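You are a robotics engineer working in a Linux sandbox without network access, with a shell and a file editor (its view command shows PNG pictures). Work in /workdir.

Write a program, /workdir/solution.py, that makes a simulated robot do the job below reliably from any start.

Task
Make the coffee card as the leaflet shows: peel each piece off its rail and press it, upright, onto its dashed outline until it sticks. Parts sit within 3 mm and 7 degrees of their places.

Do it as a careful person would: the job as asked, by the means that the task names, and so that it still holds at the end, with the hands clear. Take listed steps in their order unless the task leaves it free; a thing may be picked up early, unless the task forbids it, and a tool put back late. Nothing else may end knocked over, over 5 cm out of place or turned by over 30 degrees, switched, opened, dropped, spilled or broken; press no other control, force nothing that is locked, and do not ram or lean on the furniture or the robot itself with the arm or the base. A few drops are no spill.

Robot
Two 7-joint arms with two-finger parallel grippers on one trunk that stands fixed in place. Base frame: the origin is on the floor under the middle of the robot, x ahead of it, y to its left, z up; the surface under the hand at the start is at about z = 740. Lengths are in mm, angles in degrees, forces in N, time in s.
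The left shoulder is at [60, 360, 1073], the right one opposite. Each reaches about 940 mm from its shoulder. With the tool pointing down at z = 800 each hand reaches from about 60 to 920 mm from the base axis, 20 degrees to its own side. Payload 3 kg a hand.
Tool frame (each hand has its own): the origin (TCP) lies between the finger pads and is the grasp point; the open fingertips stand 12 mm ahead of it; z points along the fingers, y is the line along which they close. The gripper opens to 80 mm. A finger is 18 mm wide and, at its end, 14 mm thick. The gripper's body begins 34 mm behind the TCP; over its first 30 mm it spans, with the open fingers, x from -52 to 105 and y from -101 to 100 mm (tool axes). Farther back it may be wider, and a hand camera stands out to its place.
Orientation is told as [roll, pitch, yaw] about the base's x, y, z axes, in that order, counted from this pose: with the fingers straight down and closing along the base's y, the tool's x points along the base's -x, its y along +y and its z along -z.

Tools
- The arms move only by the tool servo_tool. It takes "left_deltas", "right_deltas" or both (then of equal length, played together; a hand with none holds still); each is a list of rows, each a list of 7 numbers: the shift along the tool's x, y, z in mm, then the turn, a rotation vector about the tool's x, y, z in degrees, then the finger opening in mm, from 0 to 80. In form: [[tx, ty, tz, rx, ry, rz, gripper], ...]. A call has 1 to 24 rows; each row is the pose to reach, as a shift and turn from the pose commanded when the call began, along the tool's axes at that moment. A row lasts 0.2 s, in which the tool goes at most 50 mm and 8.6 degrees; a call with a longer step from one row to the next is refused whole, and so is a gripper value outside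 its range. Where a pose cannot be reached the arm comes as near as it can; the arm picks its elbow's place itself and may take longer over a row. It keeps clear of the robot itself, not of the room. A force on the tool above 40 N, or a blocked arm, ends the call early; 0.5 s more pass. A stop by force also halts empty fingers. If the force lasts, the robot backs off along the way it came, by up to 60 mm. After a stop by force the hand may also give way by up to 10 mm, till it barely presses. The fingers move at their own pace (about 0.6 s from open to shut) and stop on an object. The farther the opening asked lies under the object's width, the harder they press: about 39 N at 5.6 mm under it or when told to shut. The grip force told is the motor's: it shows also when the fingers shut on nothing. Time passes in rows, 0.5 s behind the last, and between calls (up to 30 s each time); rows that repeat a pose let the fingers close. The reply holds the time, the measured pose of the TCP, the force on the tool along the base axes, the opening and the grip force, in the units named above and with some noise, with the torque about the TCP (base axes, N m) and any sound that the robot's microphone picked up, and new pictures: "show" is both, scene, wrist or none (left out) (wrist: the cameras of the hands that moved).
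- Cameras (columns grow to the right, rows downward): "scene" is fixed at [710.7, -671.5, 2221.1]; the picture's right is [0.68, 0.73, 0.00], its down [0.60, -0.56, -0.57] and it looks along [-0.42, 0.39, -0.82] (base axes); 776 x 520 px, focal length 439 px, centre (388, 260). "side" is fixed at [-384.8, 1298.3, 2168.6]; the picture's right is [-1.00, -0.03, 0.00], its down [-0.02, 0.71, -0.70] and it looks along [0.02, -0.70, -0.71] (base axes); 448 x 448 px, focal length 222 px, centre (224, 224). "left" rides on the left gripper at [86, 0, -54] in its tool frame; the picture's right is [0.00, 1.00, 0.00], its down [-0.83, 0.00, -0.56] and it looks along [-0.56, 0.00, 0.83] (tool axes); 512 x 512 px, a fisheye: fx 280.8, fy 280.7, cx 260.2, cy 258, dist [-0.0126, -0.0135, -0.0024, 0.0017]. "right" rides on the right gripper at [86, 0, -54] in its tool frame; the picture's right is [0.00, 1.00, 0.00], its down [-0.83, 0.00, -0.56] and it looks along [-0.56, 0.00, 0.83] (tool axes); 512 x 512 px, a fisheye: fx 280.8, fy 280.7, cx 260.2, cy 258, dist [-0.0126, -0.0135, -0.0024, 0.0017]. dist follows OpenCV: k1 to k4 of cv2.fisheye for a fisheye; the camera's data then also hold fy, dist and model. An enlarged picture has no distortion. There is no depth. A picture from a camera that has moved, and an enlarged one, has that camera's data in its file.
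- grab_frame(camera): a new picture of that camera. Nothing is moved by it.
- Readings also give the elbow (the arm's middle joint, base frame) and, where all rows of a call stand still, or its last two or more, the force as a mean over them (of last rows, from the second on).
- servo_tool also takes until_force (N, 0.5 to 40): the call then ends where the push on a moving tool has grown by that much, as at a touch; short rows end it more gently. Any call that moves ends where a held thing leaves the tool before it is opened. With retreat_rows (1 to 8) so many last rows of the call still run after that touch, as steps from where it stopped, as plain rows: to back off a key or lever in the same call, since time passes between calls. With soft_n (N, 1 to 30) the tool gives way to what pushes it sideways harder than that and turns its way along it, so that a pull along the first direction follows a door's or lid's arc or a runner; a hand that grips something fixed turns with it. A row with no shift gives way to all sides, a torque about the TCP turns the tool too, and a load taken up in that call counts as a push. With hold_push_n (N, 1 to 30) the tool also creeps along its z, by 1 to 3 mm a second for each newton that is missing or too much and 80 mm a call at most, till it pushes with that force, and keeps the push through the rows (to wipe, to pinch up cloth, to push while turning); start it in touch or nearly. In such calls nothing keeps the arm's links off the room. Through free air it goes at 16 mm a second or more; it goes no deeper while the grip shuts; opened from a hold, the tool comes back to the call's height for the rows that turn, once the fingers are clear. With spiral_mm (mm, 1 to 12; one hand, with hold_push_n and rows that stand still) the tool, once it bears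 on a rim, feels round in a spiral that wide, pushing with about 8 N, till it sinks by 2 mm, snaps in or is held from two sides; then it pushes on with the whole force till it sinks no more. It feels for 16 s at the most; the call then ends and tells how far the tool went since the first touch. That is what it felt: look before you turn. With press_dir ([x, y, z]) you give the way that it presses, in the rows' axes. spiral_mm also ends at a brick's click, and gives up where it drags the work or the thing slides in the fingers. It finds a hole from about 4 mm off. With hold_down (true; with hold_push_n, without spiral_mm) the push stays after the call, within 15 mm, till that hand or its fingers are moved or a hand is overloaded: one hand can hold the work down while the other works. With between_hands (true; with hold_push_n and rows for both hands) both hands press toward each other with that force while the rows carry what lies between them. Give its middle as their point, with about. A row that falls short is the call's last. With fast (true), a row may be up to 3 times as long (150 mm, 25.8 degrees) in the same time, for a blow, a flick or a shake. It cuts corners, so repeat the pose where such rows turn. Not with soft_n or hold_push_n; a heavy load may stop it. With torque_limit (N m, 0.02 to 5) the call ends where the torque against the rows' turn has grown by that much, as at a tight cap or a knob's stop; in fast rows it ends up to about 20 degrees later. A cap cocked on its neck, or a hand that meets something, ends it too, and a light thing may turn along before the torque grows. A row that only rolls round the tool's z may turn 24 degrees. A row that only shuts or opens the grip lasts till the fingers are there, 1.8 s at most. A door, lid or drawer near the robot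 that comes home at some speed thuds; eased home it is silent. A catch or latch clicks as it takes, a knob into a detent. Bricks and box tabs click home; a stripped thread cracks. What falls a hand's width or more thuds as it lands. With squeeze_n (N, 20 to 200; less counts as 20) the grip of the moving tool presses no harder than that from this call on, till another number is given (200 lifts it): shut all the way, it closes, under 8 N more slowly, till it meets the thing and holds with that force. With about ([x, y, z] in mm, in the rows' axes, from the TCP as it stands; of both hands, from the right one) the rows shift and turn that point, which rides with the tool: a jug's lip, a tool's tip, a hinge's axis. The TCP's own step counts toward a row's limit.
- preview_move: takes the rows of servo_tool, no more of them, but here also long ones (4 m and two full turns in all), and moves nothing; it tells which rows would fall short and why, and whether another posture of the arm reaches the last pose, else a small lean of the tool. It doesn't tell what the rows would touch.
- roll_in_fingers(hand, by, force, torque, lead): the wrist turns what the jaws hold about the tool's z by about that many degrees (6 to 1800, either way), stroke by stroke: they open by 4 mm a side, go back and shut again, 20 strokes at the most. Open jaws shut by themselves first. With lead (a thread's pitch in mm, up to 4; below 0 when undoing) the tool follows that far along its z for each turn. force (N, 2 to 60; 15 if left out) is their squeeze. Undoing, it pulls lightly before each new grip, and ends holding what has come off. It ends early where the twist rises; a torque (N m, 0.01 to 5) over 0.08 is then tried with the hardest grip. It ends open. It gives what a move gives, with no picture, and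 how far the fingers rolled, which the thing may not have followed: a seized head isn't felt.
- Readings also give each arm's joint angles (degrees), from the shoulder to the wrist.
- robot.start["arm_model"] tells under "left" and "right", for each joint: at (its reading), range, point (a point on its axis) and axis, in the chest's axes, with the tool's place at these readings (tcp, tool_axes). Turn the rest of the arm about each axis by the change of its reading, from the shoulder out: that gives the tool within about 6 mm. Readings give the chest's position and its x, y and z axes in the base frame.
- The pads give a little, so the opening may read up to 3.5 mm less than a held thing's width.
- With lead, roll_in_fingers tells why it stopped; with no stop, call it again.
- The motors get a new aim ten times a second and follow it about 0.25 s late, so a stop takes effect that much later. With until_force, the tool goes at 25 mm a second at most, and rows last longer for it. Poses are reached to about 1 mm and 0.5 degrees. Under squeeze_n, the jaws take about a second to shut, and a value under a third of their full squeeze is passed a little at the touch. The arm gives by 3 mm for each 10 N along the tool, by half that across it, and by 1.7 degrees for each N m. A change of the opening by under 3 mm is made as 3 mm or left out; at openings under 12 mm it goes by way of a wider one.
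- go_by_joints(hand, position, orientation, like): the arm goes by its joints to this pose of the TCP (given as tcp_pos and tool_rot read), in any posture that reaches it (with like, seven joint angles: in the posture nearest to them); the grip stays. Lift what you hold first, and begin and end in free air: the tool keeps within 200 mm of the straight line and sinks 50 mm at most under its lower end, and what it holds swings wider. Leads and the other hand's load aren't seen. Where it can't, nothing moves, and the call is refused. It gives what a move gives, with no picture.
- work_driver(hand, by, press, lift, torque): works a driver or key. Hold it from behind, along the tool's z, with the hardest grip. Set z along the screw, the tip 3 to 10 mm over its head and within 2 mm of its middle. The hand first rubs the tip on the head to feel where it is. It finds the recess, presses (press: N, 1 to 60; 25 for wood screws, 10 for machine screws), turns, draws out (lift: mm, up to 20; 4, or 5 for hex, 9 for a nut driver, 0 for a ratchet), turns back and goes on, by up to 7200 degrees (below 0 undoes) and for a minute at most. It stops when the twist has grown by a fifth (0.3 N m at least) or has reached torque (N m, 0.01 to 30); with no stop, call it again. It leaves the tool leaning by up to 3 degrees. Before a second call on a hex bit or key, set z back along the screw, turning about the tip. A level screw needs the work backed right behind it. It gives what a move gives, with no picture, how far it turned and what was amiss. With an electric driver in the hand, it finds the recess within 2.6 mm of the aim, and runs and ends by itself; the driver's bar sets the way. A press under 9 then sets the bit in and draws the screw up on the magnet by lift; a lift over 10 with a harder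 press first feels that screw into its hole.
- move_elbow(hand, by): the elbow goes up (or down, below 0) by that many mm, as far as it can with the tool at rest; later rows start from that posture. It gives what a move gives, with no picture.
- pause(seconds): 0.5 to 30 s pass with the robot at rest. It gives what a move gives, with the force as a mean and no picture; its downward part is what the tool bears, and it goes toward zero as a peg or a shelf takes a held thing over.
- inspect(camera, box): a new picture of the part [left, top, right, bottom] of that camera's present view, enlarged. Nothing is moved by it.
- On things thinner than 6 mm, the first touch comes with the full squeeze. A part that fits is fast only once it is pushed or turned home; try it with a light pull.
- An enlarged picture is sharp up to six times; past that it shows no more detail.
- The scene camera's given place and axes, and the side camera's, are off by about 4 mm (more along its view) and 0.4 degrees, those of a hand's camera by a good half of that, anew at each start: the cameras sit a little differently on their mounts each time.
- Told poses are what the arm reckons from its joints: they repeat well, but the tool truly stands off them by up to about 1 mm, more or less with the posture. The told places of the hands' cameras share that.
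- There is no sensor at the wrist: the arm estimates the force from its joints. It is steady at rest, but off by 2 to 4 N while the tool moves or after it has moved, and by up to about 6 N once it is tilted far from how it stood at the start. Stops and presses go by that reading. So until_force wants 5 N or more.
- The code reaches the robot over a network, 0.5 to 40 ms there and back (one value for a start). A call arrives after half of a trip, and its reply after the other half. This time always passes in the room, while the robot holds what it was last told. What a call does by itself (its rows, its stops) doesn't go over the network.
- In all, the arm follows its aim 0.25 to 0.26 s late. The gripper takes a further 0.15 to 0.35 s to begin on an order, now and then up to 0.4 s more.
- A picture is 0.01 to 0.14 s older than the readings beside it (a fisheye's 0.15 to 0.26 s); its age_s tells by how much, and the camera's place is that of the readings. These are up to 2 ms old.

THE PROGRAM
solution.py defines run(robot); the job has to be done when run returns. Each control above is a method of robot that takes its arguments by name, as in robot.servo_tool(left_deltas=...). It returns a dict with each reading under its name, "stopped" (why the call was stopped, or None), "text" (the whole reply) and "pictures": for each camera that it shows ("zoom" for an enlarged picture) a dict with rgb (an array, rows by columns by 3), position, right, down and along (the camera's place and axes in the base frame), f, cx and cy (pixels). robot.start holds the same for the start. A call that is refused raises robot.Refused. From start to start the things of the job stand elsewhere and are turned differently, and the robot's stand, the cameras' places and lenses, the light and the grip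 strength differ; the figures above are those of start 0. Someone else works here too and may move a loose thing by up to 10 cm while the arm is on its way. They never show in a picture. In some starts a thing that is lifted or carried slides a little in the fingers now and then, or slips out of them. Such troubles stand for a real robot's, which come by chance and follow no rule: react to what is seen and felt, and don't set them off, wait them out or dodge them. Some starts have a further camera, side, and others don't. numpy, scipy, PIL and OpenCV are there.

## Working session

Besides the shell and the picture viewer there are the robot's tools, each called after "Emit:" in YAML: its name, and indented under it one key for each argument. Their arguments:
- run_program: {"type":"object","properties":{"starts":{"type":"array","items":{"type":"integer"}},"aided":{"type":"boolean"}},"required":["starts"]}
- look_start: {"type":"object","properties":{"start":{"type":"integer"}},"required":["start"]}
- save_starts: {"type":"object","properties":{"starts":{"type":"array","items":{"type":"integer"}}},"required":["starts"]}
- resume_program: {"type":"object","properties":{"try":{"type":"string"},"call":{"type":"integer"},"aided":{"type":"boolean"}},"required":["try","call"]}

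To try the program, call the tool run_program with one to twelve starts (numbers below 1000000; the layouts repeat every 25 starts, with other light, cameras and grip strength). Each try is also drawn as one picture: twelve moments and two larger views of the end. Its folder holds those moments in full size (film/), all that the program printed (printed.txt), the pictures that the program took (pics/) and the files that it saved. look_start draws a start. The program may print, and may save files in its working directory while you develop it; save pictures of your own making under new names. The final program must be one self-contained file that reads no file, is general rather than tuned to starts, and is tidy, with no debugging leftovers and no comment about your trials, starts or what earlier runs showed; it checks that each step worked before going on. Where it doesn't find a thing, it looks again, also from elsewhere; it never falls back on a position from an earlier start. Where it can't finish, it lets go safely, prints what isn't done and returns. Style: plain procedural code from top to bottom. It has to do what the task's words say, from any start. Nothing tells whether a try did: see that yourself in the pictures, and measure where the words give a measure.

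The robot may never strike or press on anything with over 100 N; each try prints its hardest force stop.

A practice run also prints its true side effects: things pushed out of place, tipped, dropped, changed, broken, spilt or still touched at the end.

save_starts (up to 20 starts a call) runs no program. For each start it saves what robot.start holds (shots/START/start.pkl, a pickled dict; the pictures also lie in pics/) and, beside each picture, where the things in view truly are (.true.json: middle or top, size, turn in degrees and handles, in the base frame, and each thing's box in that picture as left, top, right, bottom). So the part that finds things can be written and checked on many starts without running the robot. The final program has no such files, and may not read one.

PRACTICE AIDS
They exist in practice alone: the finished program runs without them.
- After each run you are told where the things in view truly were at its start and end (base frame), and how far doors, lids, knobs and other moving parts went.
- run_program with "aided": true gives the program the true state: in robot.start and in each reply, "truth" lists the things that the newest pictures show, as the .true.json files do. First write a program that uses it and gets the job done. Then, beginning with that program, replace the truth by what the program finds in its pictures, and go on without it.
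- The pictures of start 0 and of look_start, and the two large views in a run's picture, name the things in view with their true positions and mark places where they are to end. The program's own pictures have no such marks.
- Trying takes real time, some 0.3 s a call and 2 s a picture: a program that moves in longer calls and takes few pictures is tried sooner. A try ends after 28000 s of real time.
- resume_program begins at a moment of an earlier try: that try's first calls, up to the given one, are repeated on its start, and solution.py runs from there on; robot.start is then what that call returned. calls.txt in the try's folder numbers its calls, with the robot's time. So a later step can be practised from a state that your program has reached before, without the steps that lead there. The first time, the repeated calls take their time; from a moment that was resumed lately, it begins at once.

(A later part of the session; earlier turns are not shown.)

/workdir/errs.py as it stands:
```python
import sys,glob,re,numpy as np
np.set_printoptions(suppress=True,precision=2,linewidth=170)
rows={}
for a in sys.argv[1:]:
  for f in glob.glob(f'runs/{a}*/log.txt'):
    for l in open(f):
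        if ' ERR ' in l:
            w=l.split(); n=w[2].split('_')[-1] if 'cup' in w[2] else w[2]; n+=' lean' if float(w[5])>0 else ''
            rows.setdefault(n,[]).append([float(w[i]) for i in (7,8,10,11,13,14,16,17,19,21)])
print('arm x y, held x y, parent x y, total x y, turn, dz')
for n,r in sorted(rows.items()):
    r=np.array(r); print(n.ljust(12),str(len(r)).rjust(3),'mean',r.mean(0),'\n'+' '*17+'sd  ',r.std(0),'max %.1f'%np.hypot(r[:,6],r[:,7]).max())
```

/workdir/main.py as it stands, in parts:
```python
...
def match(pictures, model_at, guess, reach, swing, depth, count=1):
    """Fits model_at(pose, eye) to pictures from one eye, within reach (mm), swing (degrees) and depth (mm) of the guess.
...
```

Emit:
run_program:
  starts: [6,8,9,10]

```text
start 6: the program ran to its end; ended at 835 s after 562 calls; force stops 0; side effects: none; picture: runs/028_start6/film.png
truly, at the start (base frame, mm): tan ribbed panel middle [680.0, 285.0, 760.0], turned -90.0 degrees; white lower panel middle [585.0, 285.0, 760.0], turned -90.0 degrees; red cup cutout middle [595.0, -165.0, 761.0], turned -90.0 degrees; steam cutout middle [680.0, -166.0, 761.0], turned -90.0 degrees; teal cup cutout middle [595.0, -220.0, 761.0], turned -90.0 degrees; steam cutout middle [680.0, -221.0, 761.0], turned -90.0 degrees; yellow cup cutout middle [595.0, -110.0, 761.0], turned -90.0 degrees; steam cutout middle [680.0, -111.0, 761.0], turned -90.0 degrees; oval coffee label middle [770.0, 330.0, 761.0], turned -90.0 degrees; pink greeting banner middle [770.0, 240.0, 761.0], turned -90.0 degrees; green project board middle [680.0, 60.0, 749.0], turned -90.0 degrees; large brown card middle [680.0, 60.0, 751.0], turned -90.0 degrees
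truly, at the end (base frame, mm): tan ribbed panel middle [708.0, 60.0, 753.0], turned -90.0 degrees; white lower panel middle [647.0, 59.0, 753.0], turned -90.0 degrees; red cup cutout middle [652.0, 125.0, 755.0], turned -90.0 degrees; steam cutout middle [699.0, -4.0, 755.0], turned -90.0 degrees; small heart cutout middle [654.0, -5.0, 758.0], turned -92.0 degrees; teal cup cutout middle [652.0, 30.0, 755.0], turned -90.0 degrees; steam cutout middle [699.0, 33.0, 755.0], turned -90.0 degrees; small heart cutout middle [652.0, 31.0, 758.0], turned -90.0 degrees; yellow cup cutout middle [652.0, -7.0, 755.0], turned -90.0 degrees; steam cutout middle [699.0, 126.0, 755.0], turned -90.0 degrees; small heart cutout middle [652.0, 126.0, 758.0], turned -90.0 degrees; oval coffee label middle [651.0, 78.0, 755.0], turned -90.0 degrees; pink greeting banner middle [718.0, 79.0, 755.0], turned -89.0 degrees
heart+v at4.3 F0.0: 1.85/0.24/0.09/0.02
heart+v at4.3 F1.8: 1.10/1.10/1.04/1.10
oval-v at4.1 F0.0: 1.63/0.06/0.08
banne-v at4.6 F1.1: 2.29/0.07/0.08
heart-v at4.1 F0.0: 1.26/1.28/0.79/0.79
steam+u at4.3 F0.4: 1.03/1.03/0.93
steam-u at4.2 F0.3: 1.16/1.16/1.15
steam+u at4.3 F0.1: 0.90/0.92/0.85
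S

start 8: the program ran to its end; ended at 886 s after 586 calls; force stops 0; side effects: none; picture: runs/028_start8/film.png
truly, at the start (base frame, mm): tan ribbed panel middle [680.0, 285.0, 760.0], turned -90.0 degrees; white lower panel middle [585.0, 285.0, 760.0], turned -90.0 degrees; red cup cutout middle [595.0, -165.0, 761.0], turned -90.0 degrees; steam cutout middle [680.0, -166.0, 761.0], turned -90.0 degrees; small heart cutout middle [760.0, -165.0, 761.0], turned -90.0 degrees; teal cup cutout middle [595.0, -220.0, 761.0], turned -90.0 degrees; steam cutout middle [680.0, -221.0, 761.0], turned -90.0 degrees; small heart cutout middle [760.0, -220.0, 761.0], turned -90.0 degrees; yellow cup cutout middle [595.0, -110.0, 761.0], turned -90.0 degrees; steam cutout middle [680.0, -111.0, 761.0], turned -90.0 degrees; small heart cutout middle [760.0, -110.0, 761.0], turned -90.0 degrees; oval coffee label middle [770.0, 330.0, 761.0], turned -90.0 degrees; pink greeting banner middle [770.0, 240.0, 761.0], turned -90.0 degrees; green project board middle [680.0, 60.0, 749.0], turned -90.0 degrees; large brown card middle [680.0, 60.0, 751.0], turned -90.0 degrees; coffee card leaflet middle [957.0, 72.0, 873.0], turned -89.0 degrees
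truly, at the end (base frame, mm): tan ribbed panel middle [711.0, 59.0, 753.0], turned -89.0 degrees; white lower panel middle [649.0, 59.0, 753.0], turned -90.0 degrees; red cup cutout middle [654.0, 125.0, 755.0], turned -90.0 degrees; steam cutout middle [703.0, -6.0, 755.0], turned -88.0 degrees; small heart cutout middle [654.0, 127.0, 758.0], turned -89.0 degrees; teal cup cutout middle [654.0, 31.0, 755.0], turned -90.0 degrees; steam cutout middle [704.0, 32.0, 755.0], turned -90.0 degrees; small heart cutout middle [654.0, 33.0, 758.0], turned -89.0 degrees; yellow cup cutout middle [656.0, -6.0, 755.0], turned -90.0 degrees; steam cutout middle [702.0, 124.0, 755.0], turned -91.0 degrees; small heart cutout middle [656.0, -4.0, 758.0], turned -90.0 degrees; oval coffee label middle [654.0, 77.0, 755.0], turned -90.0 degrees; pink greeting banner middle [722.0, 79.0, 755.0], turned -90.0 degrees
heart+v at5.0 F0.1: 2.29/2.34/0.87/1.01
heart-v at4.2 F0.6: 1.29/1.12/0.92/1.05
oval+v at4.1 F0.0: 0.97/0.93/0.82
banne-v at4.4 F0.4: 1.61/0.79/0.83
heart+v at4.5 F1.4: 1.10/1.11/0.75/0.73
steam+u at4.8 F0.6: 2.09/0.10/0.14
steam+u at4.0 F1.1: 0.97/0.10/0.17
steam+u at4.0 F1.7: 1.36/0.04/0.01
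S PICKFAIL S SLID(0.4,-0.1,-5)

start 9: the program ran to its end; ended at 812 s after 560 calls; force stops 0; side effects: none; picture: runs/028_start9/film.png
truly, at the start (base frame, mm): tan ribbed panel middle [680.0, 335.0, 760.0], turned -90.0 degrees; white lower panel middle [585.0, 335.0, 760.0], turned -90.0 degrees; red cup cutout middle [595.0, -115.0, 761.0], turned -90.0 degrees; steam cutout middle [680.0, -116.0, 761.0], turned -90.0 degrees; small heart cutout middle [760.0, -115.0, 761.0], turned -90.0 degrees; teal cup cutout middle [595.0, -170.0, 761.0], turned -90.0 degrees; steam cutout middle [680.0, -171.0, 761.0], turned -90.0 degrees; small heart cutout middle [760.0, -170.0, 761.0], turned -90.0 degrees; yellow cup cutout middle [595.0, -60.0, 761.0], turned -90.0 degrees; steam cutout middle [680.0, -61.0, 761.0], turned -90.0 degrees; small heart cutout middle [760.0, -60.0, 761.0], turned -90.0 degrees; oval coffee label middle [770.0, 380.0, 761.0], turned -90.0 degrees; pink greeting banner middle [770.0, 290.0, 761.0], turned -90.0 degrees; green project board middle [680.0, 110.0, 749.0], turned -90.0 degrees; large brown card middle [680.0, 110.0, 751.0], turned -90.0 degrees
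truly, at the end (base frame, mm): tan ribbed panel middle [711.0, 109.0, 753.0], turned -90.0 degrees; white lower panel middle [650.0, 109.0, 753.0], turned -90.0 degrees; red cup cutout middle [655.0, 174.0, 755.0], turned -90.0 degrees; steam cutout middle [702.0, 45.0, 755.0], turned -90.0 degrees; small heart cutout middle [655.0, 175.0, 758.0], turned -90.0 degrees; teal cup cutout middle [655.0, 81.0, 755.0], turned -90.0 degrees; steam cutout middle [702.0, 82.0, 755.0], turned -90.0 degrees; small heart cutout middle [653.0, 83.0, 758.0], turned -92.0 degrees; yellow cup cutout middle [655.0, 44.0, 755.0], turned -90.0 degrees; steam cutout middle [702.0, 173.0, 755.0], turned -93.0 degrees; small heart cutout middle [655.0, 46.0, 758.0], turned -90.0 degrees; oval coffee label middle [655.0, 128.0, 755.0], turned -90.0 degrees; pink greeting banner middle [722.0, 128.0, 755.0], turned -90.0 degrees; stamped yellow t-shirt middle [531.0, -830.0, 742.0], its own corners (two of the hem, then the upper outer ends) [[300.0, -663.0, 742.0], [300.0, -996.0, 742.0], [646.0, -1082.0, 743.0], [646.0, -578.0, 743.0]], the middle of its top edge [734.0, -830.0, 742.0], 100% lying open
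heart+v at4.2 F0.2: 0.89/0.90/0.59/0.63
heart-v at4.4 F0.4: 1.85/0.81/0.60/0.61
oval+v at4.0 F0.0: 0.75/0.70/0.75
banne-v at4.3 F0.5: 1.88/0.84/0.75
heart+v at4.6 F0.3: 1.12/1.13/0.77/0.76
steam+u at5.1 F1.9: 2.47/0.29/0.44
steam-u at4.4 F0.8: 1.15/1.16/1.11
steam+u at4.1 F0.5: 1.07/1.11/1.02
S

start 10: the program ran to its end; ended at 824 s after 568 calls; force stops 0; side effects: none; picture: runs/028_start10/film.png
truly, at the start (base frame, mm): tan ribbed panel middle [680.0, 335.0, 760.0], turned -90.0 degrees; white lower panel middle [585.0, 335.0, 760.0], turned -90.0 degrees; red cup cutout middle [595.0, -115.0, 761.0], turned -90.0 degrees; steam cutout middle [680.0, -116.0, 761.0], turned -90.0 degrees; small heart cutout middle [760.0, -115.0, 761.0], turned -90.0 degrees; teal cup cutout middle [595.0, -170.0, 761.0], turned -90.0 degrees; steam cutout middle [680.0, -171.0, 761.0], turned -90.0 degrees; small heart cutout middle [760.0, -170.0, 761.0], turned -90.0 degrees; yellow cup cutout middle [595.0, -60.0, 761.0], turned -90.0 degrees; steam cutout middle [680.0, -61.0, 761.0], turned -90.0 degrees; small heart cutout middle [760.0, -60.0, 761.0], turned -90.0 degrees; oval coffee label middle [770.0, 380.0, 761.0], turned -90.0 degrees; pink greeting banner middle [770.0, 290.0, 761.0], turned -90.0 degrees; green project board middle [680.0, 110.0, 749.0], turned -90.0 degrees; large brown card middle [680.0, 110.0, 751.0], turned -90.0 degrees
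truly, at the end (base frame, mm): tan ribbed panel middle [712.0, 111.0, 753.0], turned -90.0 degrees; white lower panel middle [650.0, 110.0, 753.0], turned -90.0 degrees; red cup cutout middle [656.0, 176.0, 755.0], turned -90.0 degrees; steam cutout middle [703.0, 47.0, 755.0], turned -90.0 degrees; small heart cutout middle [657.0, 180.0, 758.0], turned -88.0 degrees; teal cup cutout middle [655.0, 82.0, 755.0], turned -90.0 degrees; steam cutout middle [702.0, 85.0, 755.0], turned -91.0 degrees; small heart cutout middle [654.0, 83.0, 758.0], turned -89.0 degrees; yellow cup cutout middle [656.0, 45.0, 755.0], turned -90.0 degrees; steam cutout middle [703.0, 177.0, 755.0], turned -90.0 degrees; small heart cutout middle [656.0, 47.0, 758.0], turned -90.0 degrees; oval coffee label middle [657.0, 129.0, 755.0], turned -90.0 degrees; pink greeting banner middle [723.0, 130.0, 755.0], turned -90.0 degrees; stamped yellow t-shirt middle [532.0, -830.0, 742.0], its own corners (two of the hem, then the upper outer ends) [[300.0, -663.0, 742.0], [300.0, -996.0, 742.0], [646.0, -1082.0, 743.0], [646.0, -577.0, 743.0]], the middle of its top edge [734.0, -830.0, 742.0], 100% lying open
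heart+v at4.5 F0.1: 1.30/1.36/0.54/0.52
heart-v at4.1 F0.6: 0.63/0.63/0.49/0.52
oval+v at4.1 F0.6: 2.08/0.65/0.70
banne-v at4.4 F1.3: 0.88/0.83/0.81
heart+v at4.6 F0.7: 2.02/0.53/0.32/0.28
steam+u at4.0 F0.5: 0.77/0.80/0.74
steam-u at4.8 F0.6: 1.74/1.03/0.95
steam+u at4.3 F0.5: 0.68/0.74/0.68
S
```

```bash
cd /workdir; for s in 6 8 9 10; do cat runs/028_start$s/sum.txt | tr '\n' ';' | cut -c1-900; echo; done; python3 errs.py 028 | tail -22; awk '/press \.\.\./{c++} c==7' runs/028_start6/log.txt | sed -n 1,11p | cut -c1-150; awk '/press \.\.\./{c++} c==6' runs/028_start6/log.txt | sed -n 1,11p | cut -c1-150;  awk '/press \.\.\./{c++} c==13' runs/028_start6/log.txt | sed -n 1,11p | cut -c1-150
```

```text
S ;white panel l/0/0 0.5,-0.3,-0.0 P 0.5,-0.3,-0.0 ;tan panel l/0/0 -0.2,-0.2,0.0 P -0.2,-0.2,-0.0 ;yellow cup r/180/0 0.6,0.0,0.1 P 0.5,0.1,0.1 ;teal cup r/180/0 1.1,0.1,0.1 P 1.1,0.1,0.1 ;red cup l/0/0 -0.7,-0.1,0.2 P -0.8,-0.2,0.3 ;banner l/0/0 0.1,0.3,0.6 P 0.1,0.2,0.6 ;oval l/0/0 -1.0,0.2,0.5 P -1.0,0.2,0.6 ;steam l/90/0 0.3,-0.6,-0.2 P 0.1,-0.7,-0.3 ;steam r/90/0 0.2,0.1,0.1 P 0.3,0.2,0.1 ;steam r/90/0 -0.2,-0.4,-0.2 P -0.3,-0.3,-0.2 ;heart r/180/0 0.4,0.2,-0.1 P 0.3,0.2,-0.2 ;heart r/180/0 0.5,0.1,-0.0 P 0.5,0.2,-0.0 ;heart r/180/0 0.4,0.1,-1.2 P 0.4,0.2,-1.2 0.3,0.2,-0.2 0.4,0.2,0.7 -1.0,0.2,0.5 0.5,0.4,0.6 0.3,0.3,0.9 0.3,-0.6,-0.1 0.3,0.1,0.2 -0.2,-0.3,-0.2;

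S ;white panel l/0/0 -0.1,0.4,-0.1 P -0.3,0.3,-0.1 ;tan panel l/0/0 -1.5,2.0,1.0 ;tan panel l/0/0 PICKFAIL S ;tan panel l/0/0 -1.5,1.6,0.9 P -1.5,1.6,0.9 ;yellow cup r/180/0 -0.0,0.1,0.1 P 0.0,0.1,0.1 ;teal cup r/180/0 0.1,0.2,0.2 P 0.0,0.3,0.1 ;red cup l/0/0 -0.2,0.2,-0.4 P -0.3,0.2,-0.4 ;banner l/0/0 -0.4,-0.1,-0.1 P -0.4,-0.1,-0.0 ;oval l/0/0 0.1,0.1,0.0 P -0.0,0.2,-0.2 ;steam l/90/0 SLID(0.4,-0.1,-5) -0.1,0.0,0.3 P -0.1,0.0,0.3 ;steam r/90/0 0.2,0.3,0.2 P 0.2,0.3,0.1 ;steam r/90/0 0.1,0.2,0.2 P 0.1,0.3,0.1 ;heart r/180/0 -0.3,0.5,0.5 P -0.2,0.3,0.6 ;heart r/180/0 0.5,0.3,1.3 P 0.5,0.4,1.2 ;heart r/180/0 0.2,0.5,-0.8 P 0.2,0.6,-1.0 0.1,0.6,0.1 0.5,0.4,2.2 -0.0,0.2,-0.2 0.2,0.1,0.0 -0.3,0.3,1.3 4.4,0.5,1.2 0.4,0.4,0.3 -0.4,0.3,0.8;

S ;white panel l/0/0 -0.0,0.9,0.1 P -0.1,0.9,0.0 ;tan panel l/0/0 0.2,0.6,0.1 P 0.2,0.6,0.1 ;yellow cup l/0/0 -0.3,-0.1,0.1 P -0.2,-0.1,0.2 ;teal cup r/180/0 0.2,0.1,-0.3 P 0.1,0.1,-0.3 ;red cup l/0/0 0.0,0.3,0.1 P 0.1,0.4,0.1 ;banner l/0/0 -0.1,0.5,0.4 P -0.0,0.6,0.5 ;oval l/0/0 -0.4,0.3,-0.3 P -0.3,0.3,-0.1 ;steam l/90/0 0.8,0.4,-0.3 P 0.7,0.5,-0.4 ;steam r/90/0 0.4,-0.3,-0.2 P 0.4,-0.3,-0.0 ;steam r/90/0 0.3,0.1,0.1 P 0.4,-0.0,0.1 ;heart r/180/5 0.7,0.0,-0.5 P 0.8,0.0,-0.4 ;heart r/180/0 -0.2,-0.2,-2.0 P -0.2,-0.2,-2.0 ;heart r/180/0 0.3,0.0,-0.5 P 0.3,0.1,-0.5 0.2,0.1,0.4 -0.2,-0.2,-0.8 -0.3,0.2,0.0 0.2,0.6,0.3 0.7,0.0,0.5 0.7,0.6,0.8 0.5,-0.0,-0.6 0.5,0.3,-0.1;

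S ;white panel l/0/0 0.6,-0.7,0.1 P 0.3,-0.1,0.0 ;tan panel l/0/0 -0.1,0.5,0.0 P -0.1,0.6,0.1 ;yellow cup l/0/0 -0.3,0.0,0.1 P -0.3,-0.1,-0.0 ;teal cup r/180/0 0.5,-0.1,0.1 P 0.5,-0.1,0.1 ;red cup l/0/0 -1.0,0.1,-0.0 P -1.1,0.1,0.0 ;banner l/0/0 0.0,-0.0,-0.1 P 0.1,-0.1,-0.0 ;oval l/0/0 -0.2,0.4,0.2 P -0.1,0.4,0.5 ;steam l/90/0 0.4,-0.0,0.1 P 0.4,-0.2,0.2 ;steam r/90/0 0.1,-0.7,0.2 P 0.2,-0.7,0.2 ;steam r/90/0 0.6,0.3,0.1 P 0.6,0.2,0.1 ;heart r/180/5 -1.3,0.5,0.6 P -1.3,0.6,0.8 ;heart r/180/0 1.0,-0.4,1.0 P 1.1,-0.4,1.0 ;heart r/180/0 0.7,0.2,-0.6 P 0.7,0.2,-0.6 0.6,0.2,0.3 1.0,-0.3,1.9 -0.2,0.5,0.3 0.3,-0.1,0.1 -1.4,0.7,1.5 0.3,-0.2,0.3 0.1,-0.6,0.1 0.9,0.3,-0.0;

arm x y, held x y, parent x y, total x y, turn, dz
banner         4 mean [-0.1   0.14  0.19  0.13  0.02 -0.09  0.11  0.18  0.2  -0.15] 
                 sd   [0.1  0.29 0.2  0.19 0.14 0.09 0.19 0.24 0.33 0.29] max 0.5
cup           12 mean [ 0.11  0.    0.3  -0.05 -0.    0.02  0.42 -0.02  0.02 -0.11] 
                 sd   [0.33 0.24 0.49 0.22 0.23 0.24 0.37 0.14 0.17 0.38] max 1.1
heart         10 mean [ 0.07 -0.1   0.3  -0.09 -0.01  0.05  0.35 -0.14 -0.23 -0.  ] 
                 sd   [0.19 0.18 0.53 0.18 0.35 0.16 0.36 0.27 0.94 0.38] max 1.1
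heart lean     2 mean [-0.23 -0.08 -0.01 -0.07 -0.06 -0.13 -0.28 -0.28  0.07  0.85] 
                 sd   [0.2  0.41 0.76 0.01 0.04 0.13 1.   0.28 0.56 0.45] max 1.4
oval           4 mean [-0.02  0.15  0.23  0.13  0.17 -0.01  0.38  0.27  0.12 -0.2 ] 
                 sd   [0.24 0.1  0.71 0.11 0.23 0.15 0.41 0.12 0.28 0.19] max 1.1
steam         12 mean [-0.15 -0.1   0.23  0.   -0.01 -0.17  0.07 -0.26  0.04 -0.1 ] 
                 sd   [0.44 0.27 0.39 0.27 0.17 0.26 0.33 0.27 0.21 0.37] max 0.9
tan_panel      4 mean [-0.17  0.2   0.19  0.13  0.38  0.37  0.4   0.71  0.28 -0.05] 
                 sd   [0.3  0.24 0.12 0.41 0.32 0.52 0.66 0.8  0.42 0.25] max 2.5
white_panel    4 mean [-0.06  0.05 -0.46  0.13  0.26 -0.11 -0.27  0.08  0.03  0.08] 
                 sd   [0.16 0.19 0.32 0.23 0.16 0.35 0.31 0.6  0.07 0.34] max 0.9
 350.9   press ...
 353.2          l 2 [652.9, 76.4, 784.6, -89.4] err [-0.2, 0.0, 0.5, 0.2] F [-1.2, 1.0, -1.2] gap 0.0 30.1  
 354.0          l 1 [653.6, 77.3, 768.3, -89.4] err [0.4, -0.3, 1.2, -0.0] F [-1.6, -0.1, -0.3] gap 0.0 29.8  
 355.3          l 4 [653.7, 77.3, 760.6, -89.4] err [0.5, -0.3, 0.5, -0.0] F [-1.1, -0.2, -0.3] gap 0.0 30.3  
 357.2          l 9 [653.7, 77.5, 757.1, -89.4] err [0.4, -0.0, 7.0, -0.0] F [-0.1, -0.8, -0.8] gap 0.0 30.2 stopped in row 7 (left hand): TOUCH 
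 360.1          l 12 [653.2, 77.3, 756.8, -89.4] err [1.5, -1.0, 7.2, -0.0] F [0.3, -0.2, 12.2] gap 0.0 30.6  
 361.4          l 4 [653.3, 77.3, 757.0, -89.4] err [-0.1, -0.2, -0.1, -0.0] F [0.3, -0.7, 0.2] gap 0.0 30.7  
 362.6          l 3 [652.8, 77.6, 766.3, -89.4] err [-0.6, 0.1, -0.8, -0.0] F [-1.6, -0.8, -1.8] gap 0.0 30.3  
 363.9          l 4 [653.3, 77.6, 781.9, -89.4] err [0.1, 0.0, -0.2, -0.0] F [-2.2, -0.3, -2.2] gap 59.6 0.0  
 363.9   press => True P
 363.9   check_place ...
 312.3   press ...
 314.5          l 2 [720.7, 78.5, 784.5, -89.3] err [-0.1, 0.1, 0.2, 0.4] F [-3.3, 0.4, -2.2] gap 0.0 29.7  
 315.2          l 1 [720.7, 78.4, 768.3, -89.2] err [-0.0, -0.5, 1.0, 0.1] F [-1.8, 1.2, -1.2] gap 0.0 29.8  
 316.5          l 4 [720.5, 78.8, 760.7, -89.3] err [-0.2, -0.2, 0.4, -0.0] F [-1.0, 0.0, -2.4] gap 0.0 29.4  
 318.3          l 9 [720.6, 78.9, 756.8, -89.3] err [-0.1, -0.1, 6.5, -0.0] F [-2.0, 0.4, -1.1] gap 0.0 29.6 stopped in row 6 (left hand): TOUCH 
 321.2          l 12 [720.5, 78.8, 756.7, -89.3] err [1.6, -0.8, 7.4, -0.0] F [-2.2, 0.7, 10.0] gap 0.0 29.8  
 322.5          l 4 [720.6, 78.9, 756.8, -89.3] err [-0.1, -0.1, 0.0, -0.0] F [-2.2, 0.5, -0.5] gap 0.0 29.8  
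 323.7          l 3 [720.5, 79.0, 767.2, -89.3] err [-0.1, 0.0, -0.1, -0.0] F [-0.8, 1.0, -2.3] gap 0.0 29.3  
 325.0          l 4 [720.7, 79.1, 782.2, -89.3] err [-0.0, 0.1, -0.1, -0.0] F [-1.6, -0.4, -1.3] gap 70.0 0.1  
 325.0   press => True P
 325.0   check_place ...
 590.1   press ...
 591.8          r 2 [651.9, -5.3, 783.3, 89.2] err [0.3, 0.2, -0.3, -0.3] F [0.0, -1.4, 2.2] gap 0.0 29.7  
 592.6          r 1 [651.0, -5.8, 769.7, 88.8] err [-0.5, 0.2, 0.1, -0.1] F [-1.5, -0.9, 2.0] gap 0.0 29.6  
 593.9          r 4 [651.6, -5.8, 762.7, 88.7] err [0.1, 0.2, 0.1, -0.2] F [-1.5, -1.9, 2.5] gap 0.0 29.7  
 595.6          r 9 [651.7, -6.0, 759.1, 88.7] err [0.1, -0.0, 6.5, -0.2] F [-1.7, -2.4, 2.9] gap 0.0 29.4 stopped in row 6 (right hand): TOUCH 
 598.5          r 12 [651.7, -6.0, 758.8, 88.7] err [1.7, 1.0, 7.2, -0.2] F [-3.6, -4.2, 15.0] gap 0.0 29.6  
 599.9          r 4 [651.7, -6.0, 759.1, 88.7] err [0.1, -0.0, 0.0, -0.2] F [-1.8, -2.6, 3.2] gap 0.0 29.9  
 601.0          r 3 [651.6, -6.2, 769.7, 88.7] err [0.0, -0.2, 0.1, -0.2] F [-1.5, -2.5, 2.0] gap 0.0 29.3  
 602.3          r 4 [651.4, -6.2, 784.5, 88.7] err [-0.1, -0.2, -0.1, -0.2] F [0.0, -1.9, 1.8] gap 23.1 0.2  
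 602.3   press => True P
 602.3   check_place ...
```

```bash
cd /workdir; n=$(grep -n "BOND" runs/028_start6/log.txt | cut -d: -f1 | tr '\n' ' '); echo $n; set -- $n; sed -n "$(( $2 + 1 )),$4p" runs/028_start6/log.txt | grep -v "fit " | cut -c1-150; grep -n "" runs/028_start6/calls.txt | sed -n 395,425p | cut -d: -f2 | tr '\n' ';'
```

```text
782 804 826 849 870 893 915 937
 672.3          l 15 [651.3, 76.7, 784.2, -89.1] err [-0.4, -0.0, 0.1, 0.1] F [-1.2, 0.6, -0.1] gap 31.7 0.0  
 672.3   check_place ...
 672.3   check_place => True -1.0,0.2,0.5
 674.3          l 3 [652.2, 76.1, 767.2, -89.1] err [-0.7, -0.7, 0.1, 0.4] F [-1.5, -0.4, -0.8] gap 31.7 0.1  
 675.7          l 4 [653.2, 76.0, 758.5, -89.1] err [0.3, -0.8, -0.6, 0.4] F [-1.2, 0.5, -0.2] gap 31.7 0.1  
 677.8          l 9 [653.4, 76.2, 754.0, -89.1] err [0.4, -0.4, 4.9, 0.4] F [-1.5, 1.1, -0.2] gap 31.7 0.0 stopped in row 8 (left hand): TOUCH 
 678.7          l 2 [652.4, 76.6, 754.8, -89.1] err [-0.5, -0.2, -0.2, 0.4] F [-0.5, 1.0, -0.6] gap 31.7 0.1  
 680.5          l 6 [651.1, 77.0, 754.8, -89.1] err [0.2, 0.2, -0.2, 0.4] F [-1.0, -0.3, 0.6] gap 31.7 0.0  
 681.8          l 4 [649.6, 76.5, 755.0, -89.1] err [-0.7, -0.3, 0.0, 0.4] F [-2.0, 0.3, -0.8] gap 31.7 0.0  
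 683.0          l 3 [649.6, 76.5, 754.9, -89.1] err [-0.4, -0.3, -0.1, 0.4] F [-1.8, 0.4, -0.7] gap 31.7 0.2  
 684.1          l 3 [649.6, 76.5, 754.9, -89.1] err [-0.1, -0.3, -0.1, 0.4] F [-1.9, 0.4, -0.7] gap 31.7 0.0  
 685.2          l 3 [649.6, 76.5, 754.9, -89.1] err [0.2, -0.3, -0.1, 0.4] F [-1.9, 0.3, -0.9] gap 31.7 0.1  
 686.4          l 3 [649.6, 76.5, 754.9, -89.1] err [0.5, -0.3, -0.1, 0.4] F [-1.8, 0.4, -0.7] gap 31.7 0.1  
 687.5          l 3 [648.8, 77.0, 754.8, -89.1] err [-0.0, 0.2, -0.2, 0.4] F [-1.1, -0.4, -1.9] gap 31.7 0.0  
 689.0          l 5 [651.7, 77.1, 754.8, -89.1] err [-0.2, 0.3, -0.2, 0.4] F [-0.7, -0.4, -2.1] gap 31.7 0.1  
 690.4          l 4 [652.1, 77.6, 780.7, -89.1] err [0.2, 0.7, -0.4, 0.4] F [-0.9, -1.6, -1.2] gap 31.7 0.0  
 693.9          l 15 [632.7, 59.4, 900.8, 0.1] err [0.5, 1.2, 0.2, 0.1] F [-1.2, 0.7, -0.7] gap 80.1 0.0  
 694.9          l 2 [632.7, 59.5, 900.8, 0.1] err [0.5, 1.3, 0.2, 0.1] F [-1.3, 0.5, -0.6] gap 80.1 0.0  
 694.9 BOND oval-v at4.1 F0.0: 1.63/0.06/0.08 ref [0.13, 0.0]
 700.9          l 15 [719.7, 77.8, 784.4, -89.1] err [-0.3, 0.1, 0.3, 0.2] F [-2.1, -0.4, -1.5] gap 21.6 0.1  
 700.9   check_place ...
 700.9   check_place => True 0.5,0.4,0.6
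 702.8          l 3 [720.4, 77.8, 767.5, -89.1] err [-0.2, -0.1, 0.4, 0.2] F [-1.7, -0.5, -1.2] gap 21.6 0.0  
 704.1          l 4 [721.1, 77.6, 759.1, -89.1] err [0.5, -0.3, 0.0, 0.2] F [-1.9, 0.8, 1.1] gap 21.6 0.1  
 706.5          l 9 [721.3, 77.5, 754.0, -89.1] err [0.6, -0.3, 4.9, 0.2] F [-0.8, 0.6, 1.1] gap 21.6 0.3 stopped in row 9 (left hand): TOUCH 
 707.4          l 2 [720.5, 77.8, 755.1, -89.1] err [-0.1, -0.1, 0.1, 0.2] F [-1.1, 1.1, -0.5] gap 21.6 0.1  
 709.1          l 6 [719.3, 78.2, 754.9, -89.1] err [0.7, 0.4, -0.1, 0.2] F [-1.0, -0.1, 0.4] gap 21.6 0.0  
 710.5          l 4 [717.8, 77.7, 754.8, -89.1] err [-0.2, -0.1, -0.2, 0.2] F [0.0, 0.3, -0.1] gap 21.6 0.1  
 711.6          l 3 [717.8, 77.7, 754.7, -89.1] err [0.1, -0.1, -0.3, 0.2] F [0.0, 0.2, -0.1] gap 21.6 0.1  
 712.8          l 3 [717.8, 77.7, 754.7, -89.1] err [0.4, -0.1, -0.3, 0.2] F [0.1, 0.2, -0.1] gap 21.6 0.0  
 713.9          l 3 [716.9, 77.8, 754.9, -89.1] err [-0.2, -0.0, -0.1, 0.2] F [-1.1, 1.0, 0.6] gap 21.6 0.0  
 715.0          l 3 [716.8, 77.8, 754.8, -89.1] err [0.0, -0.0, -0.2, 0.2] F [-0.9, 0.9, 0.5] gap 21.6 0.0  
 716.2          l 3 [716.8, 77.8, 754.8, -89.1] err [0.3, -0.0, -0.2, 0.2] F [-1.0, 1.1, 0.4] gap 21.6 0.1  
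 717.3          l 3 [716.0, 77.3, 754.9, -89.1] err [-0.2, -0.5, -0.1, 0.2] F [-1.4, 0.2, 0.5] gap 21.6 0.1  
 718.9          l 5 [719.5, 77.3, 754.8, -89.1] err [-0.1, -0.5, -0.2, 0.2] F [-1.7, -0.6, 0.0] gap 21.6 0.1  
 720.2          l 4 [719.6, 77.5, 781.7, -89.1] err [0.0, -0.2, 0.6, 0.2] F [-1.6, 0.2, -3.0] gap 21.6 0.2  
 723.7          l 15 [632.4, 59.3, 900.7, 0.1] err [0.3, 1.1, 0.1, 0.1] F [-2.3, 0.5, -2.6] gap 79.4 0.0  
 724.7          l 2 [632.4, 59.3, 900.8, 0.1] err [0.3, 1.1, 0.2, 0.1] F [-2.3, 0.7, -2.5] gap 79.4 0.0  
 724.7 BOND banne-v at4.6 F1.1: 2.29/0.07/0.08 ref [-0.24, 0.43]
395 582.9 s servo_tool;396 582.9 s inspect;397 584.3 s servo_tool;398 585.9 s servo_tool;399 585.9 s inspect;400 587.2 s servo_tool;401 588.4 s servo_tool;402 590.1 s servo_tool;403 590.1 s inspect;404 591.8 s servo_tool;405 592.6 s servo_tool;406 593.9 s servo_tool;407 595.6 s servo_tool;408 598.5 s servo_tool;409 599.9 s servo_tool;410 601.0 s servo_tool;411 602.3 s servo_tool;412 602.4 s inspect;413 606.4 s servo_tool;414 610.0 s servo_tool;415 610.9 s servo_tool;416 610.9 s inspect;417 614.5 s servo_tool;418 614.5 s inspect;419 616.0 s servo_tool;420 617.3 s servo_tool;421 619.7 s servo_tool;422 620.6 s servo_tool;423 622.6 s servo_tool;424 623.9 s servo_tool;425 625.0 s servo_tool;
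```

```bash
cd /workdir; cat > pf.py <<'E'
import sys,re,glob
for d in sys.argv[1:]:
  for f in sorted(glob.glob(f'runs/{d}*/log.txt')):
    L=open(f).read().split('\n'); out=[]; inp=False
    for i,l in enumerate(L):
        if re.match(r'^(white|tan|yellow|teal|red|banner|oval|steam|heart)',l): name=l.split()[0]
        if 'press ...' in l: inp=True; cur=[]
        if 'press =>' in l: inp=False; out.append(name+':'+','.join(cur))
        if inp and ' F [' in l:
            F=lambda l:[float(x) for x in re.search(r'F \[([^\]]*)\]',l).group(1).split(',')]
            if 'TOUCH' in l: idle=F(L[i-1]); cur.append('|') if cur else 0
            elif 'idle' in globals() and F(l)[2]-idle[2]>6: cur.append('%.1f'%(F(l)[2]-idle[2]))
    print(f.split('/')[1],' '.join(out).replace(',|,','|'))
E
python3 pf.py 028 021_start2/ 2>&1; python3 pf.py 021_start2
```

```text
028_start10 white:11.2,15.5|13.3|12.1 tan:11.7,15.6|13.0|8.7,12.3 yellow:10.5,14.3 teal:11.6,15.3 red:14.4 banner:11.2,14.1 oval:12.9 steam:11.4,15.5 steam:10.5,13.9 steam:9.6,13.2 heart:8.2,11.5,13.6 heart:10.8,14.5 heart:10.5,14.4
028_start6 white:13.1|12.7|12.3 tan:11.4,14.1|12.1|9.9,13.5 yellow:12.5 teal:11.5,14.0 red:11.9,16.0 banner:12.4 oval:12.5 steam:10.8,13.8 steam:11.8,14.6 steam:11.5,14.6 heart:11.7,14.4 heart:11.6,14.9 heart:12.5
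028_start8 white:13.7|12.9|12.5 tan:9.6,13.4|11.4,15.4|10.9,14.6 yellow:11.1,14.8 teal:11.6,15.0 red:12.7 banner:13.1 oval:10.8,14.0 steam:12.6 steam:11.0,14.5 steam:10.2,13.4 heart:8.7,12.0 heart:10.3,14.0 heart:11.1,15.0
028_start9 white:12.7|12.6|12.6 tan:11.1,15.2|11.6,15.4|11.1,15.0 yellow:12.2 teal:12.4 red:12.3 banner:12.1 oval:12.8 steam:12.1 steam:9.4,13.0 steam:9.4,12.9 heart:12.0 heart:12.7 heart:10.4,14.2
021_start2 white:14.0|12.1|11.1,15.2 tan:11.1,14.5|11.4,14.4|11.3,14.6 yellow:10.8,14.0 teal:12.9 red:12.7 banner:10.8,14.6 oval:11.2,15.5 steam:12.1 steam:10.2,13.6 steam:11.2,14.7 heart:10.0,13.7 heart:9.8,13.5 heart:12.2
021_start24 white:13.6|15.0|13.3 tan:11.8,15.9|13.0|11.4,15.4 yellow:13.2 teal:14.2 red:11.9,16.2 banner:11.8,15.8 oval:12.2 steam:13.4 steam:11.0,14.8 steam:10.7,14.6 heart:12.8 heart:10.8,14.1 heart:10.9,14.6
```

```bash
cd /workdir; cat > pq.py <<'E'
import sys,re,glob,numpy as np
rows=[]
F=lambda l:np.array([float(x) for x in re.search(r'F \[([^\]]*)\]',l).group(1).split(',')])
P=lambda l:np.array([float(x) for x in re.search(r'\[([^\]]*)\]',l).group(1).split(',')])
E=lambda l:np.array([float(x) for x in re.search(r'err \[([^\]]*)\]',l).group(1).split(',')])
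for d in sys.argv[1:]:
  for f in sorted(glob.glob(f'runs/{d}*/log.txt')):
    L=open(f).read().split('\n'); inp=False
    for i,l in enumerate(L):
        if re.match(r'^(white|tan|yellow|teal|red|banner|oval|steam|heart)',l): lean=float(l.split('/')[-1]) if '/' in l else 0
        if 'press ...' in l: inp=True
        if 'press =>' in l: inp=False
        if inp and 'TOUCH' in l:
            idle=F(l); j=i+1
            while ' F [' in L[j+1] and F(L[j+1])[2]>F(L[j])[2]-1: j+=1
            h=l.split()[1]; p=P(l); r=p[:2]-[60,360 if h=='l' else -360]; R=np.linalg.norm(r); r/=R; t=np.array([-r[1],r[0]])*(1 if h=='l' else -1)
            df=F(L[j])-idle; dp=P(L[j])-p; e=E(L[j])
            rows.append((R,lean,df[2],df[:2]@r/df[2],df[:2]@t/df[2],dp[:2]@r,dp[:2]@t,e[2]/df[2]))
rows=np.array(rows); print(len(rows),'R lean Fz q_rad q_tan slip_r slip_t mm/N')
for lo,hi in ((0,620),(620,660),(660,700),(700,740),(740,780),(780,900)):
    m=(rows[:,0]>=lo)&(rows[:,0]<hi)
    if m.any(): print(m.sum(),np.round(rows[m].mean(0),2),'sd',np.round(rows[m].std(0)[2:],2))
print('max |q|',np.round(np.sort(np.hypot(rows[:,3],rows[:,4]))[::-1][:8],2))
E
python3 pq.py 028 021
```

```text
170 R lean Fz q_rad q_tan slip_r slip_t mm/N
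7 [ 6.1178e+02  7.1000e-01  1.3530e+01 -6.0000e-02  2.0000e-02  2.0000e-02
  2.0000e-02  5.6000e-01] sd [1.47 0.06 0.05 0.05 0.03 0.01]
38 [ 6.4269e+02  3.9000e-01  1.3450e+01 -9.0000e-02 -0.0000e+00 -2.0000e-02
  2.0000e-02  5.8000e-01] sd [1.7  0.07 0.05 0.17 0.1  0.02]
50 [ 6.831e+02  0.000e+00  1.342e+01 -1.100e-01  2.000e-02 -5.000e-02
  2.000e-02  6.100e-01] sd [1.69 0.09 0.06 0.2  0.13 0.03]
43 [ 7.2031e+02  5.8000e-01  1.3780e+01 -1.0000e-01  3.0000e-02 -1.6000e-01
 -3.0000e-02  6.5000e-01] sd [1.37 0.07 0.05 0.23 0.15 0.03]
24 [ 7.5719e+02  0.0000e+00  1.3260e+01 -9.0000e-02  0.0000e+00 -2.7000e-01
 -4.0000e-02  6.9000e-01] sd [1.02 0.07 0.03 0.29 0.2  0.03]
8 [ 7.9841e+02  5.0000e+00  1.2480e+01 -4.0000e-02  1.0000e-02 -1.4000e-01
  1.0000e-02  7.4000e-01] sd [1.26 0.1  0.05 0.28 0.26 0.04]
max |q| [0.31 0.3  0.28 0.26 0.26 0.25 0.24 0.23]
```

```bash
cd /workdir; grep -h "ERR tan" runs/028*/log.txt runs/021*/log.txt | cut -c1-160; awk '/^tan panel/{c++} c==1' runs/028_start8/log.txt | awk '/line_up \.\.\./{f=1} f' | sed -n 1,32p | cut -c1-175;  grep -h "fit card" runs/028_start8/log.txt | cut -c1-150
```

```text
 117.6   ERR tan_panel left -90 0 arm -0.2 0.43 held -0.01 -0.03 parent 0.27 0.15 total 0.06 0.54 turn 0.04 dz -0.4
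 118.8   ERR tan_panel left -90 0 arm -0.29 -0.01 held 0.21 -0.34 parent 0.34 0.1 total 0.25 -0.25 turn 0.0 dz 0.0
 121.0   ERR tan_panel left -89 0 arm 0.31 -0.07 held 0.28 0.78 parent 0.9 1.26 total 1.5 1.97 turn 1.0 dz 0.3
 118.2   ERR tan_panel left -90 0 arm -0.5 0.45 held 0.27 0.12 parent 0.02 -0.02 total -0.21 0.56 turn 0.08 dz -0.1
 115.4   ERR tan_panel left -90 0 arm 0.08 0.08 held -0.56 0.17 parent 0.3 0.23 total -0.18 0.48 turn 0.11 dz 1.2
 117.3   ERR tan_panel left -90 0 arm 0.54 0.39 held -0.12 0.57 parent 0.06 -0.44 total 0.48 0.52 turn -0.3 dz 0.9
 117.0   ERR tan_panel left -90 0 arm 0.15 0.07 held -0.04 -0.01 parent 0.1 -0.0 total 0.21 0.06 turn 0.01 dz 1.2
 114.2   ERR tan_panel left -90 0 arm 0.4 0.52 held -0.28 0.08 parent 0.35 1.02 total 0.47 1.61 turn 0.09 dz 1.2
 115.4   ERR tan_panel left -90 0 arm 0.12 0.06 held -0.08 0.3 parent 0.31 1.27 total 0.34 1.63 turn -0.09 dz 0.8
 113.6   ERR tan_panel left -90 0 arm -0.14 0.3 held 0.19 0.55 parent -0.01 1.09 total 0.05 1.94 turn 0.16 dz 1.0
 108.0   line_up ...
 111.1          l 13 [708.7, 61.2, 779.0, -90.2] err [0.1, 0.3, -0.2, -0.1] F [1.0, -2.5, -1.9] gap 55.1 18.2  
 111.1     fit tan panel pic 15 [0.51] [707.74, 61.34, 781.6, -90.28] dz 0.0 guess [709.09, 60.98, 781.6, -90.1] t 0.4
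 111.1     fit tan panel pic 15 [0.51, 0.43, 0.4] [707.74, 61.34, 781.6, -90.28] dz 0.0 guess [709.09, 60.98, 781.6, -90.1] t 0.6
 111.1     held tan panel pic 15 shift [-0.35, -1.34, 0.0, -0.17] now [-0.13, -0.98, 2.6, -0.08]
 111.1     fit card pic 15 [0.65] [680.12, 61.11, 751.6, -89.44] dz 0.0 guess [678.51, 60.66, 751.6, -90.0] t 0.4
 111.1     fit card pic 15 [0.64, 0.47, 0.4] [680.12, 61.11, 751.6, -89.44] dz 0.0 guess [678.51, 60.66, 751.6, -90.0] t 0.7
 111.1   line_up => [-0.13, -0.98, 2.6, -0.08] 
 111.1   lay_down ...
 114.3          l 2 [711.5, 61.2, 768.1, -89.7] err [-0.1, -0.1, -0.1, -0.3] F [1.5, -1.4, -1.5] gap 55.1 18.0  
 115.8          l 5 [711.6, 61.6, 757.5, -89.7] err [0.0, 0.3, -0.2, -0.3] F [0.5, -0.7, -2.0] gap 55.1 18.2  
 115.8     fit tan panel pic 16 [0.59] [710.77, 60.62, 760.1, -89.92] dz 0.0 guess [710.64, 61.73, 760.1, -89.78] t 0.4
 115.8     fit tan panel pic 16 [0.59, 0.47, 0.45] [710.77, 60.62, 760.1, -89.92] dz 0.0 guess [710.64, 61.73, 760.1, -89.78] t 0.6
 115.8     held tan panel pic 16 shift [1.11, 0.12, 0.0, -0.15] now [0.97, -0.86, 2.6, -0.22]
 117.9          l 3 [711.5, 61.6, 754.5, -89.7] err [-0.1, 0.3, 0.3, -0.3] F [0.3, -1.5, -1.8] gap 55.1 18.3  
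 117.9   lay_down => True 
 119.2          l 2 [711.5, 61.7, 754.5, -89.3] err [-0.1, 0.4, 0.3, 0.1] F [0.6, -1.3, -2.3] gap 62.2 0.0  
 121.0          l 6 [711.5, 61.1, 783.7, -89.3] err [-0.1, -0.3, 0.1, 0.1] F [-0.2, -0.8, -0.4] gap 62.2 0.1  
 121.0   check_place ...
 121.0     fit card pic 17 [0.7] [678.87, 60.55, 751.6, -90.1] dz 0.0 guess [680.12, 61.11, 751.6, -89.44] t 0.4
 121.0     fit card pic 17 [0.7, 0.48, 0.47] [678.87, 60.55, 751.6, -90.1] dz 0.0 guess [680.12, 61.11, 751.6, -89.44] t 0.5
 121.0     fit tan panel pic 17 [0.64] [711.32, 62.02, 753.6, -89.1] dz 0.0 guess [709.36, 60.5, 753.6, -90.1] t 0.5
 121.0   check_place => True -1.5,2.0,1.0
 121.0   ERR tan_panel left -89 0 arm 0.31 -0.07 held 0.28 0.78 parent 0.9 1.26 total 1.5 1.97 turn 1.0 dz 0.3
 121.0   choose ...
 121.0   choose => 
   7.5     fit card pic 8 [0.81, 0.57] [679.25, 60.5, 751.19, -90.15] dz -0.81 guess [679.07, 60.09, 752.0, -90.0] t 1.1
  48.4     fit card pic 10 [0.89] [678.55, 61.3, 751.4, -90.15] dz 0.0 guess [679.02, 60.5, 751.4, -90.15] t 0.4
  48.4     fit card pic 10 [0.89, 0.64, 0.62] [678.55, 61.3, 751.4, -90.15] dz 0.0 guess [679.02, 60.5, 751.4, -90.15] t 0.6
  58.2     fit card pic 12 [0.75] [678.42, 60.81, 751.4, -90.1] dz 0.0 guess [678.55, 61.3, 751.4, -90.15] t 0.3
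  58.2     fit card pic 12 [0.75, 0.64, 0.59] [678.42, 60.81, 751.4, -90.1] dz 0.0 guess [678.55, 61.3, 751.4, -90.15] t 0.5
  91.3     fit card pic 13 [0.72] [678.51, 60.66, 751.4, -90.0] dz 0.0 guess [678.42, 60.81, 751.4, -90.1] t 0.3
  91.3     fit card pic 13 [0.72, 0.63, 0.55] [678.51, 60.66, 751.4, -90.0] dz 0.0 guess [678.42, 60.81, 751.4, -90.1] t 0.5
 111.1     fit card pic 15 [0.65] [680.12, 61.11, 751.6, -89.44] dz 0.0 guess [678.51, 60.66, 751.6, -90.0] t 0.4
 111.1     fit card pic 15 [0.64, 0.47, 0.4] [680.12, 61.11, 751.6, -89.44] dz 0.0 guess [678.51, 60.66, 751.6, -90.0] t 0.7
 121.0     fit card pic 17 [0.7] [678.87, 60.55, 751.6, -90.1] dz 0.0 guess [680.12, 61.11, 751.6, -89.44] t 0.4
 121.0     fit card pic 17 [0.7, 0.48, 0.47] [678.87, 60.55, 751.6, -90.1] dz 0.0 guess [680.12, 61.11, 751.6, -89.44] t 0.5
 139.6     fit card pic 25 [0.75, 0.43] [677.34, 59.54, 751.79, -89.9] dz 0.19 guess [677.88, 60.78, 751.6, -90.0] t 1.0
 173.5     fit card pic 26 [0.67] [678.28, 60.01, 751.6, -90.04] dz 0.0 guess [677.4, 59.54, 751.6, -89.9] t 0.3
 173.5     fit card pic 26 [0.67, 0.47, 0.45] [678.28, 60.01, 751.6, -90.04] dz 0.0 guess [677.4, 59.54, 751.6, -89.9] t 0.6
 214.0     fit card pic 27 [0.68] [678.12, 60.33, 751.6, -90.11] dz 0.0 guess [678.28, 60.01, 751.6, -90.04] t 0.3
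 214.0     fit card pic 27 [0.68, 0.46, 0.44] [678.12, 60.33, 751.6, -90.11] dz 0.0 guess [678.28, 60.01, 751.6, -90.04] t 0.5
```

```bash
cd /workdir; cat rp.py; cat t28.py; cat t26.py
```

```text
import glob,pickle,json,cv2,numpy as np
from main import *
from dev import sheet
np.set_printoptions(suppress=True,precision=2,linewidth=170)
def rdir(run): return sorted(glob.glob(f'runs/{run}*'))[0]
_c={}
def pic(run,n):
    d=rdir(run); p=pickle.load(open(f'{d}/p{n:03d}.pkl','rb'))
    if d not in _c: _c[d]=[(f,json.load(open(f))) for f in sorted(glob.glob(d+'/pics/*.json')) if 'true' not in f and '/000_' not in f]
    c=[f for f,j in _c[d] if abs(j['cx']-p['cx'])+abs(j['cy']-p['cy'])+abs(j['f']-p['f'])<.01 and np.abs(np.array(j['along'])-p['along']).max()<1e-5 and abs(j['age_s']-p['age_s'])<1e-6 and np.linalg.norm(np.array(j['position'])-p['position'])<12]
    p['rgb']=cv2.imread(c[0][:-5]+'.png')[:,:,::-1].copy(); return p
def pieces():
    card=new_piece('card'); ps=[]
    for name,onto,u,v in LEAFLET: ps.append(new_piece(name,next(p for p in [card,*ps] if p.name==onto),(u,v)))
    return card,ps
def overlay(p,piece,pose,half,s,leave_out=None):
    pose=np.array(pose,float); v,sh=top_view([p],pose,(int(half[0]*s),int(half[1]*s)),s); v=v.clip(0,255).astype('uint8')
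    m=model_of(piece,pose,p['position'],leave_out)
    P=on_face(pose,m[:,:2])+m[:,:3]*[0,0,1]; q=turned(seen_at(p['position'],P,pose[2])-pose[:2],-pose[3])*s+[int(half[0]*s),int(half[1]*s)]
    for a,k in list(zip(q,m[:,6]))[::2]: cv2.circle(v,(int(round(a[0])),int(round(a[1]))),0,(0,255,255) if k==0 else (255,0,255),-1)
    return np.ascontiguousarray(v[::-1])
from rp import *
import sys
run=sys.argv[1]; ims=[]; pose=np.array([float(x) for x in sys.argv[2].split(',')])
for n in sys.argv[3:]:
    p=pic(run,int(n)); p['blind']=[]
    v,_=top_view([p],pose,(330,230),3); ims.append(v.clip(0,255).astype('uint8')[::-1])
while len(ims)%2: ims.append(ims[0]*0)
cv2.imwrite('my/a.png',(np.vstack([np.hstack(ims[i:i+2]) for i in range(0,len(ims),2)])[:,:,::-1]*1.3).clip(0,255).astype('uint8'))
from rp import *
import sys
ims=[]
for a in sys.argv[1:]:
    run,n=a.split(':'); p=pic(run,int(n)); ims.append(cv2.resize(p['rgb'],(480,480),interpolation=cv2.INTER_AREA))
while len(ims)%3: ims.append(ims[0]*0)
cv2.imwrite('my/a.png',np.vstack([np.hstack(ims[i:i+3]) for i in range(0,len(ims),3)])[:,:,::-1])
```

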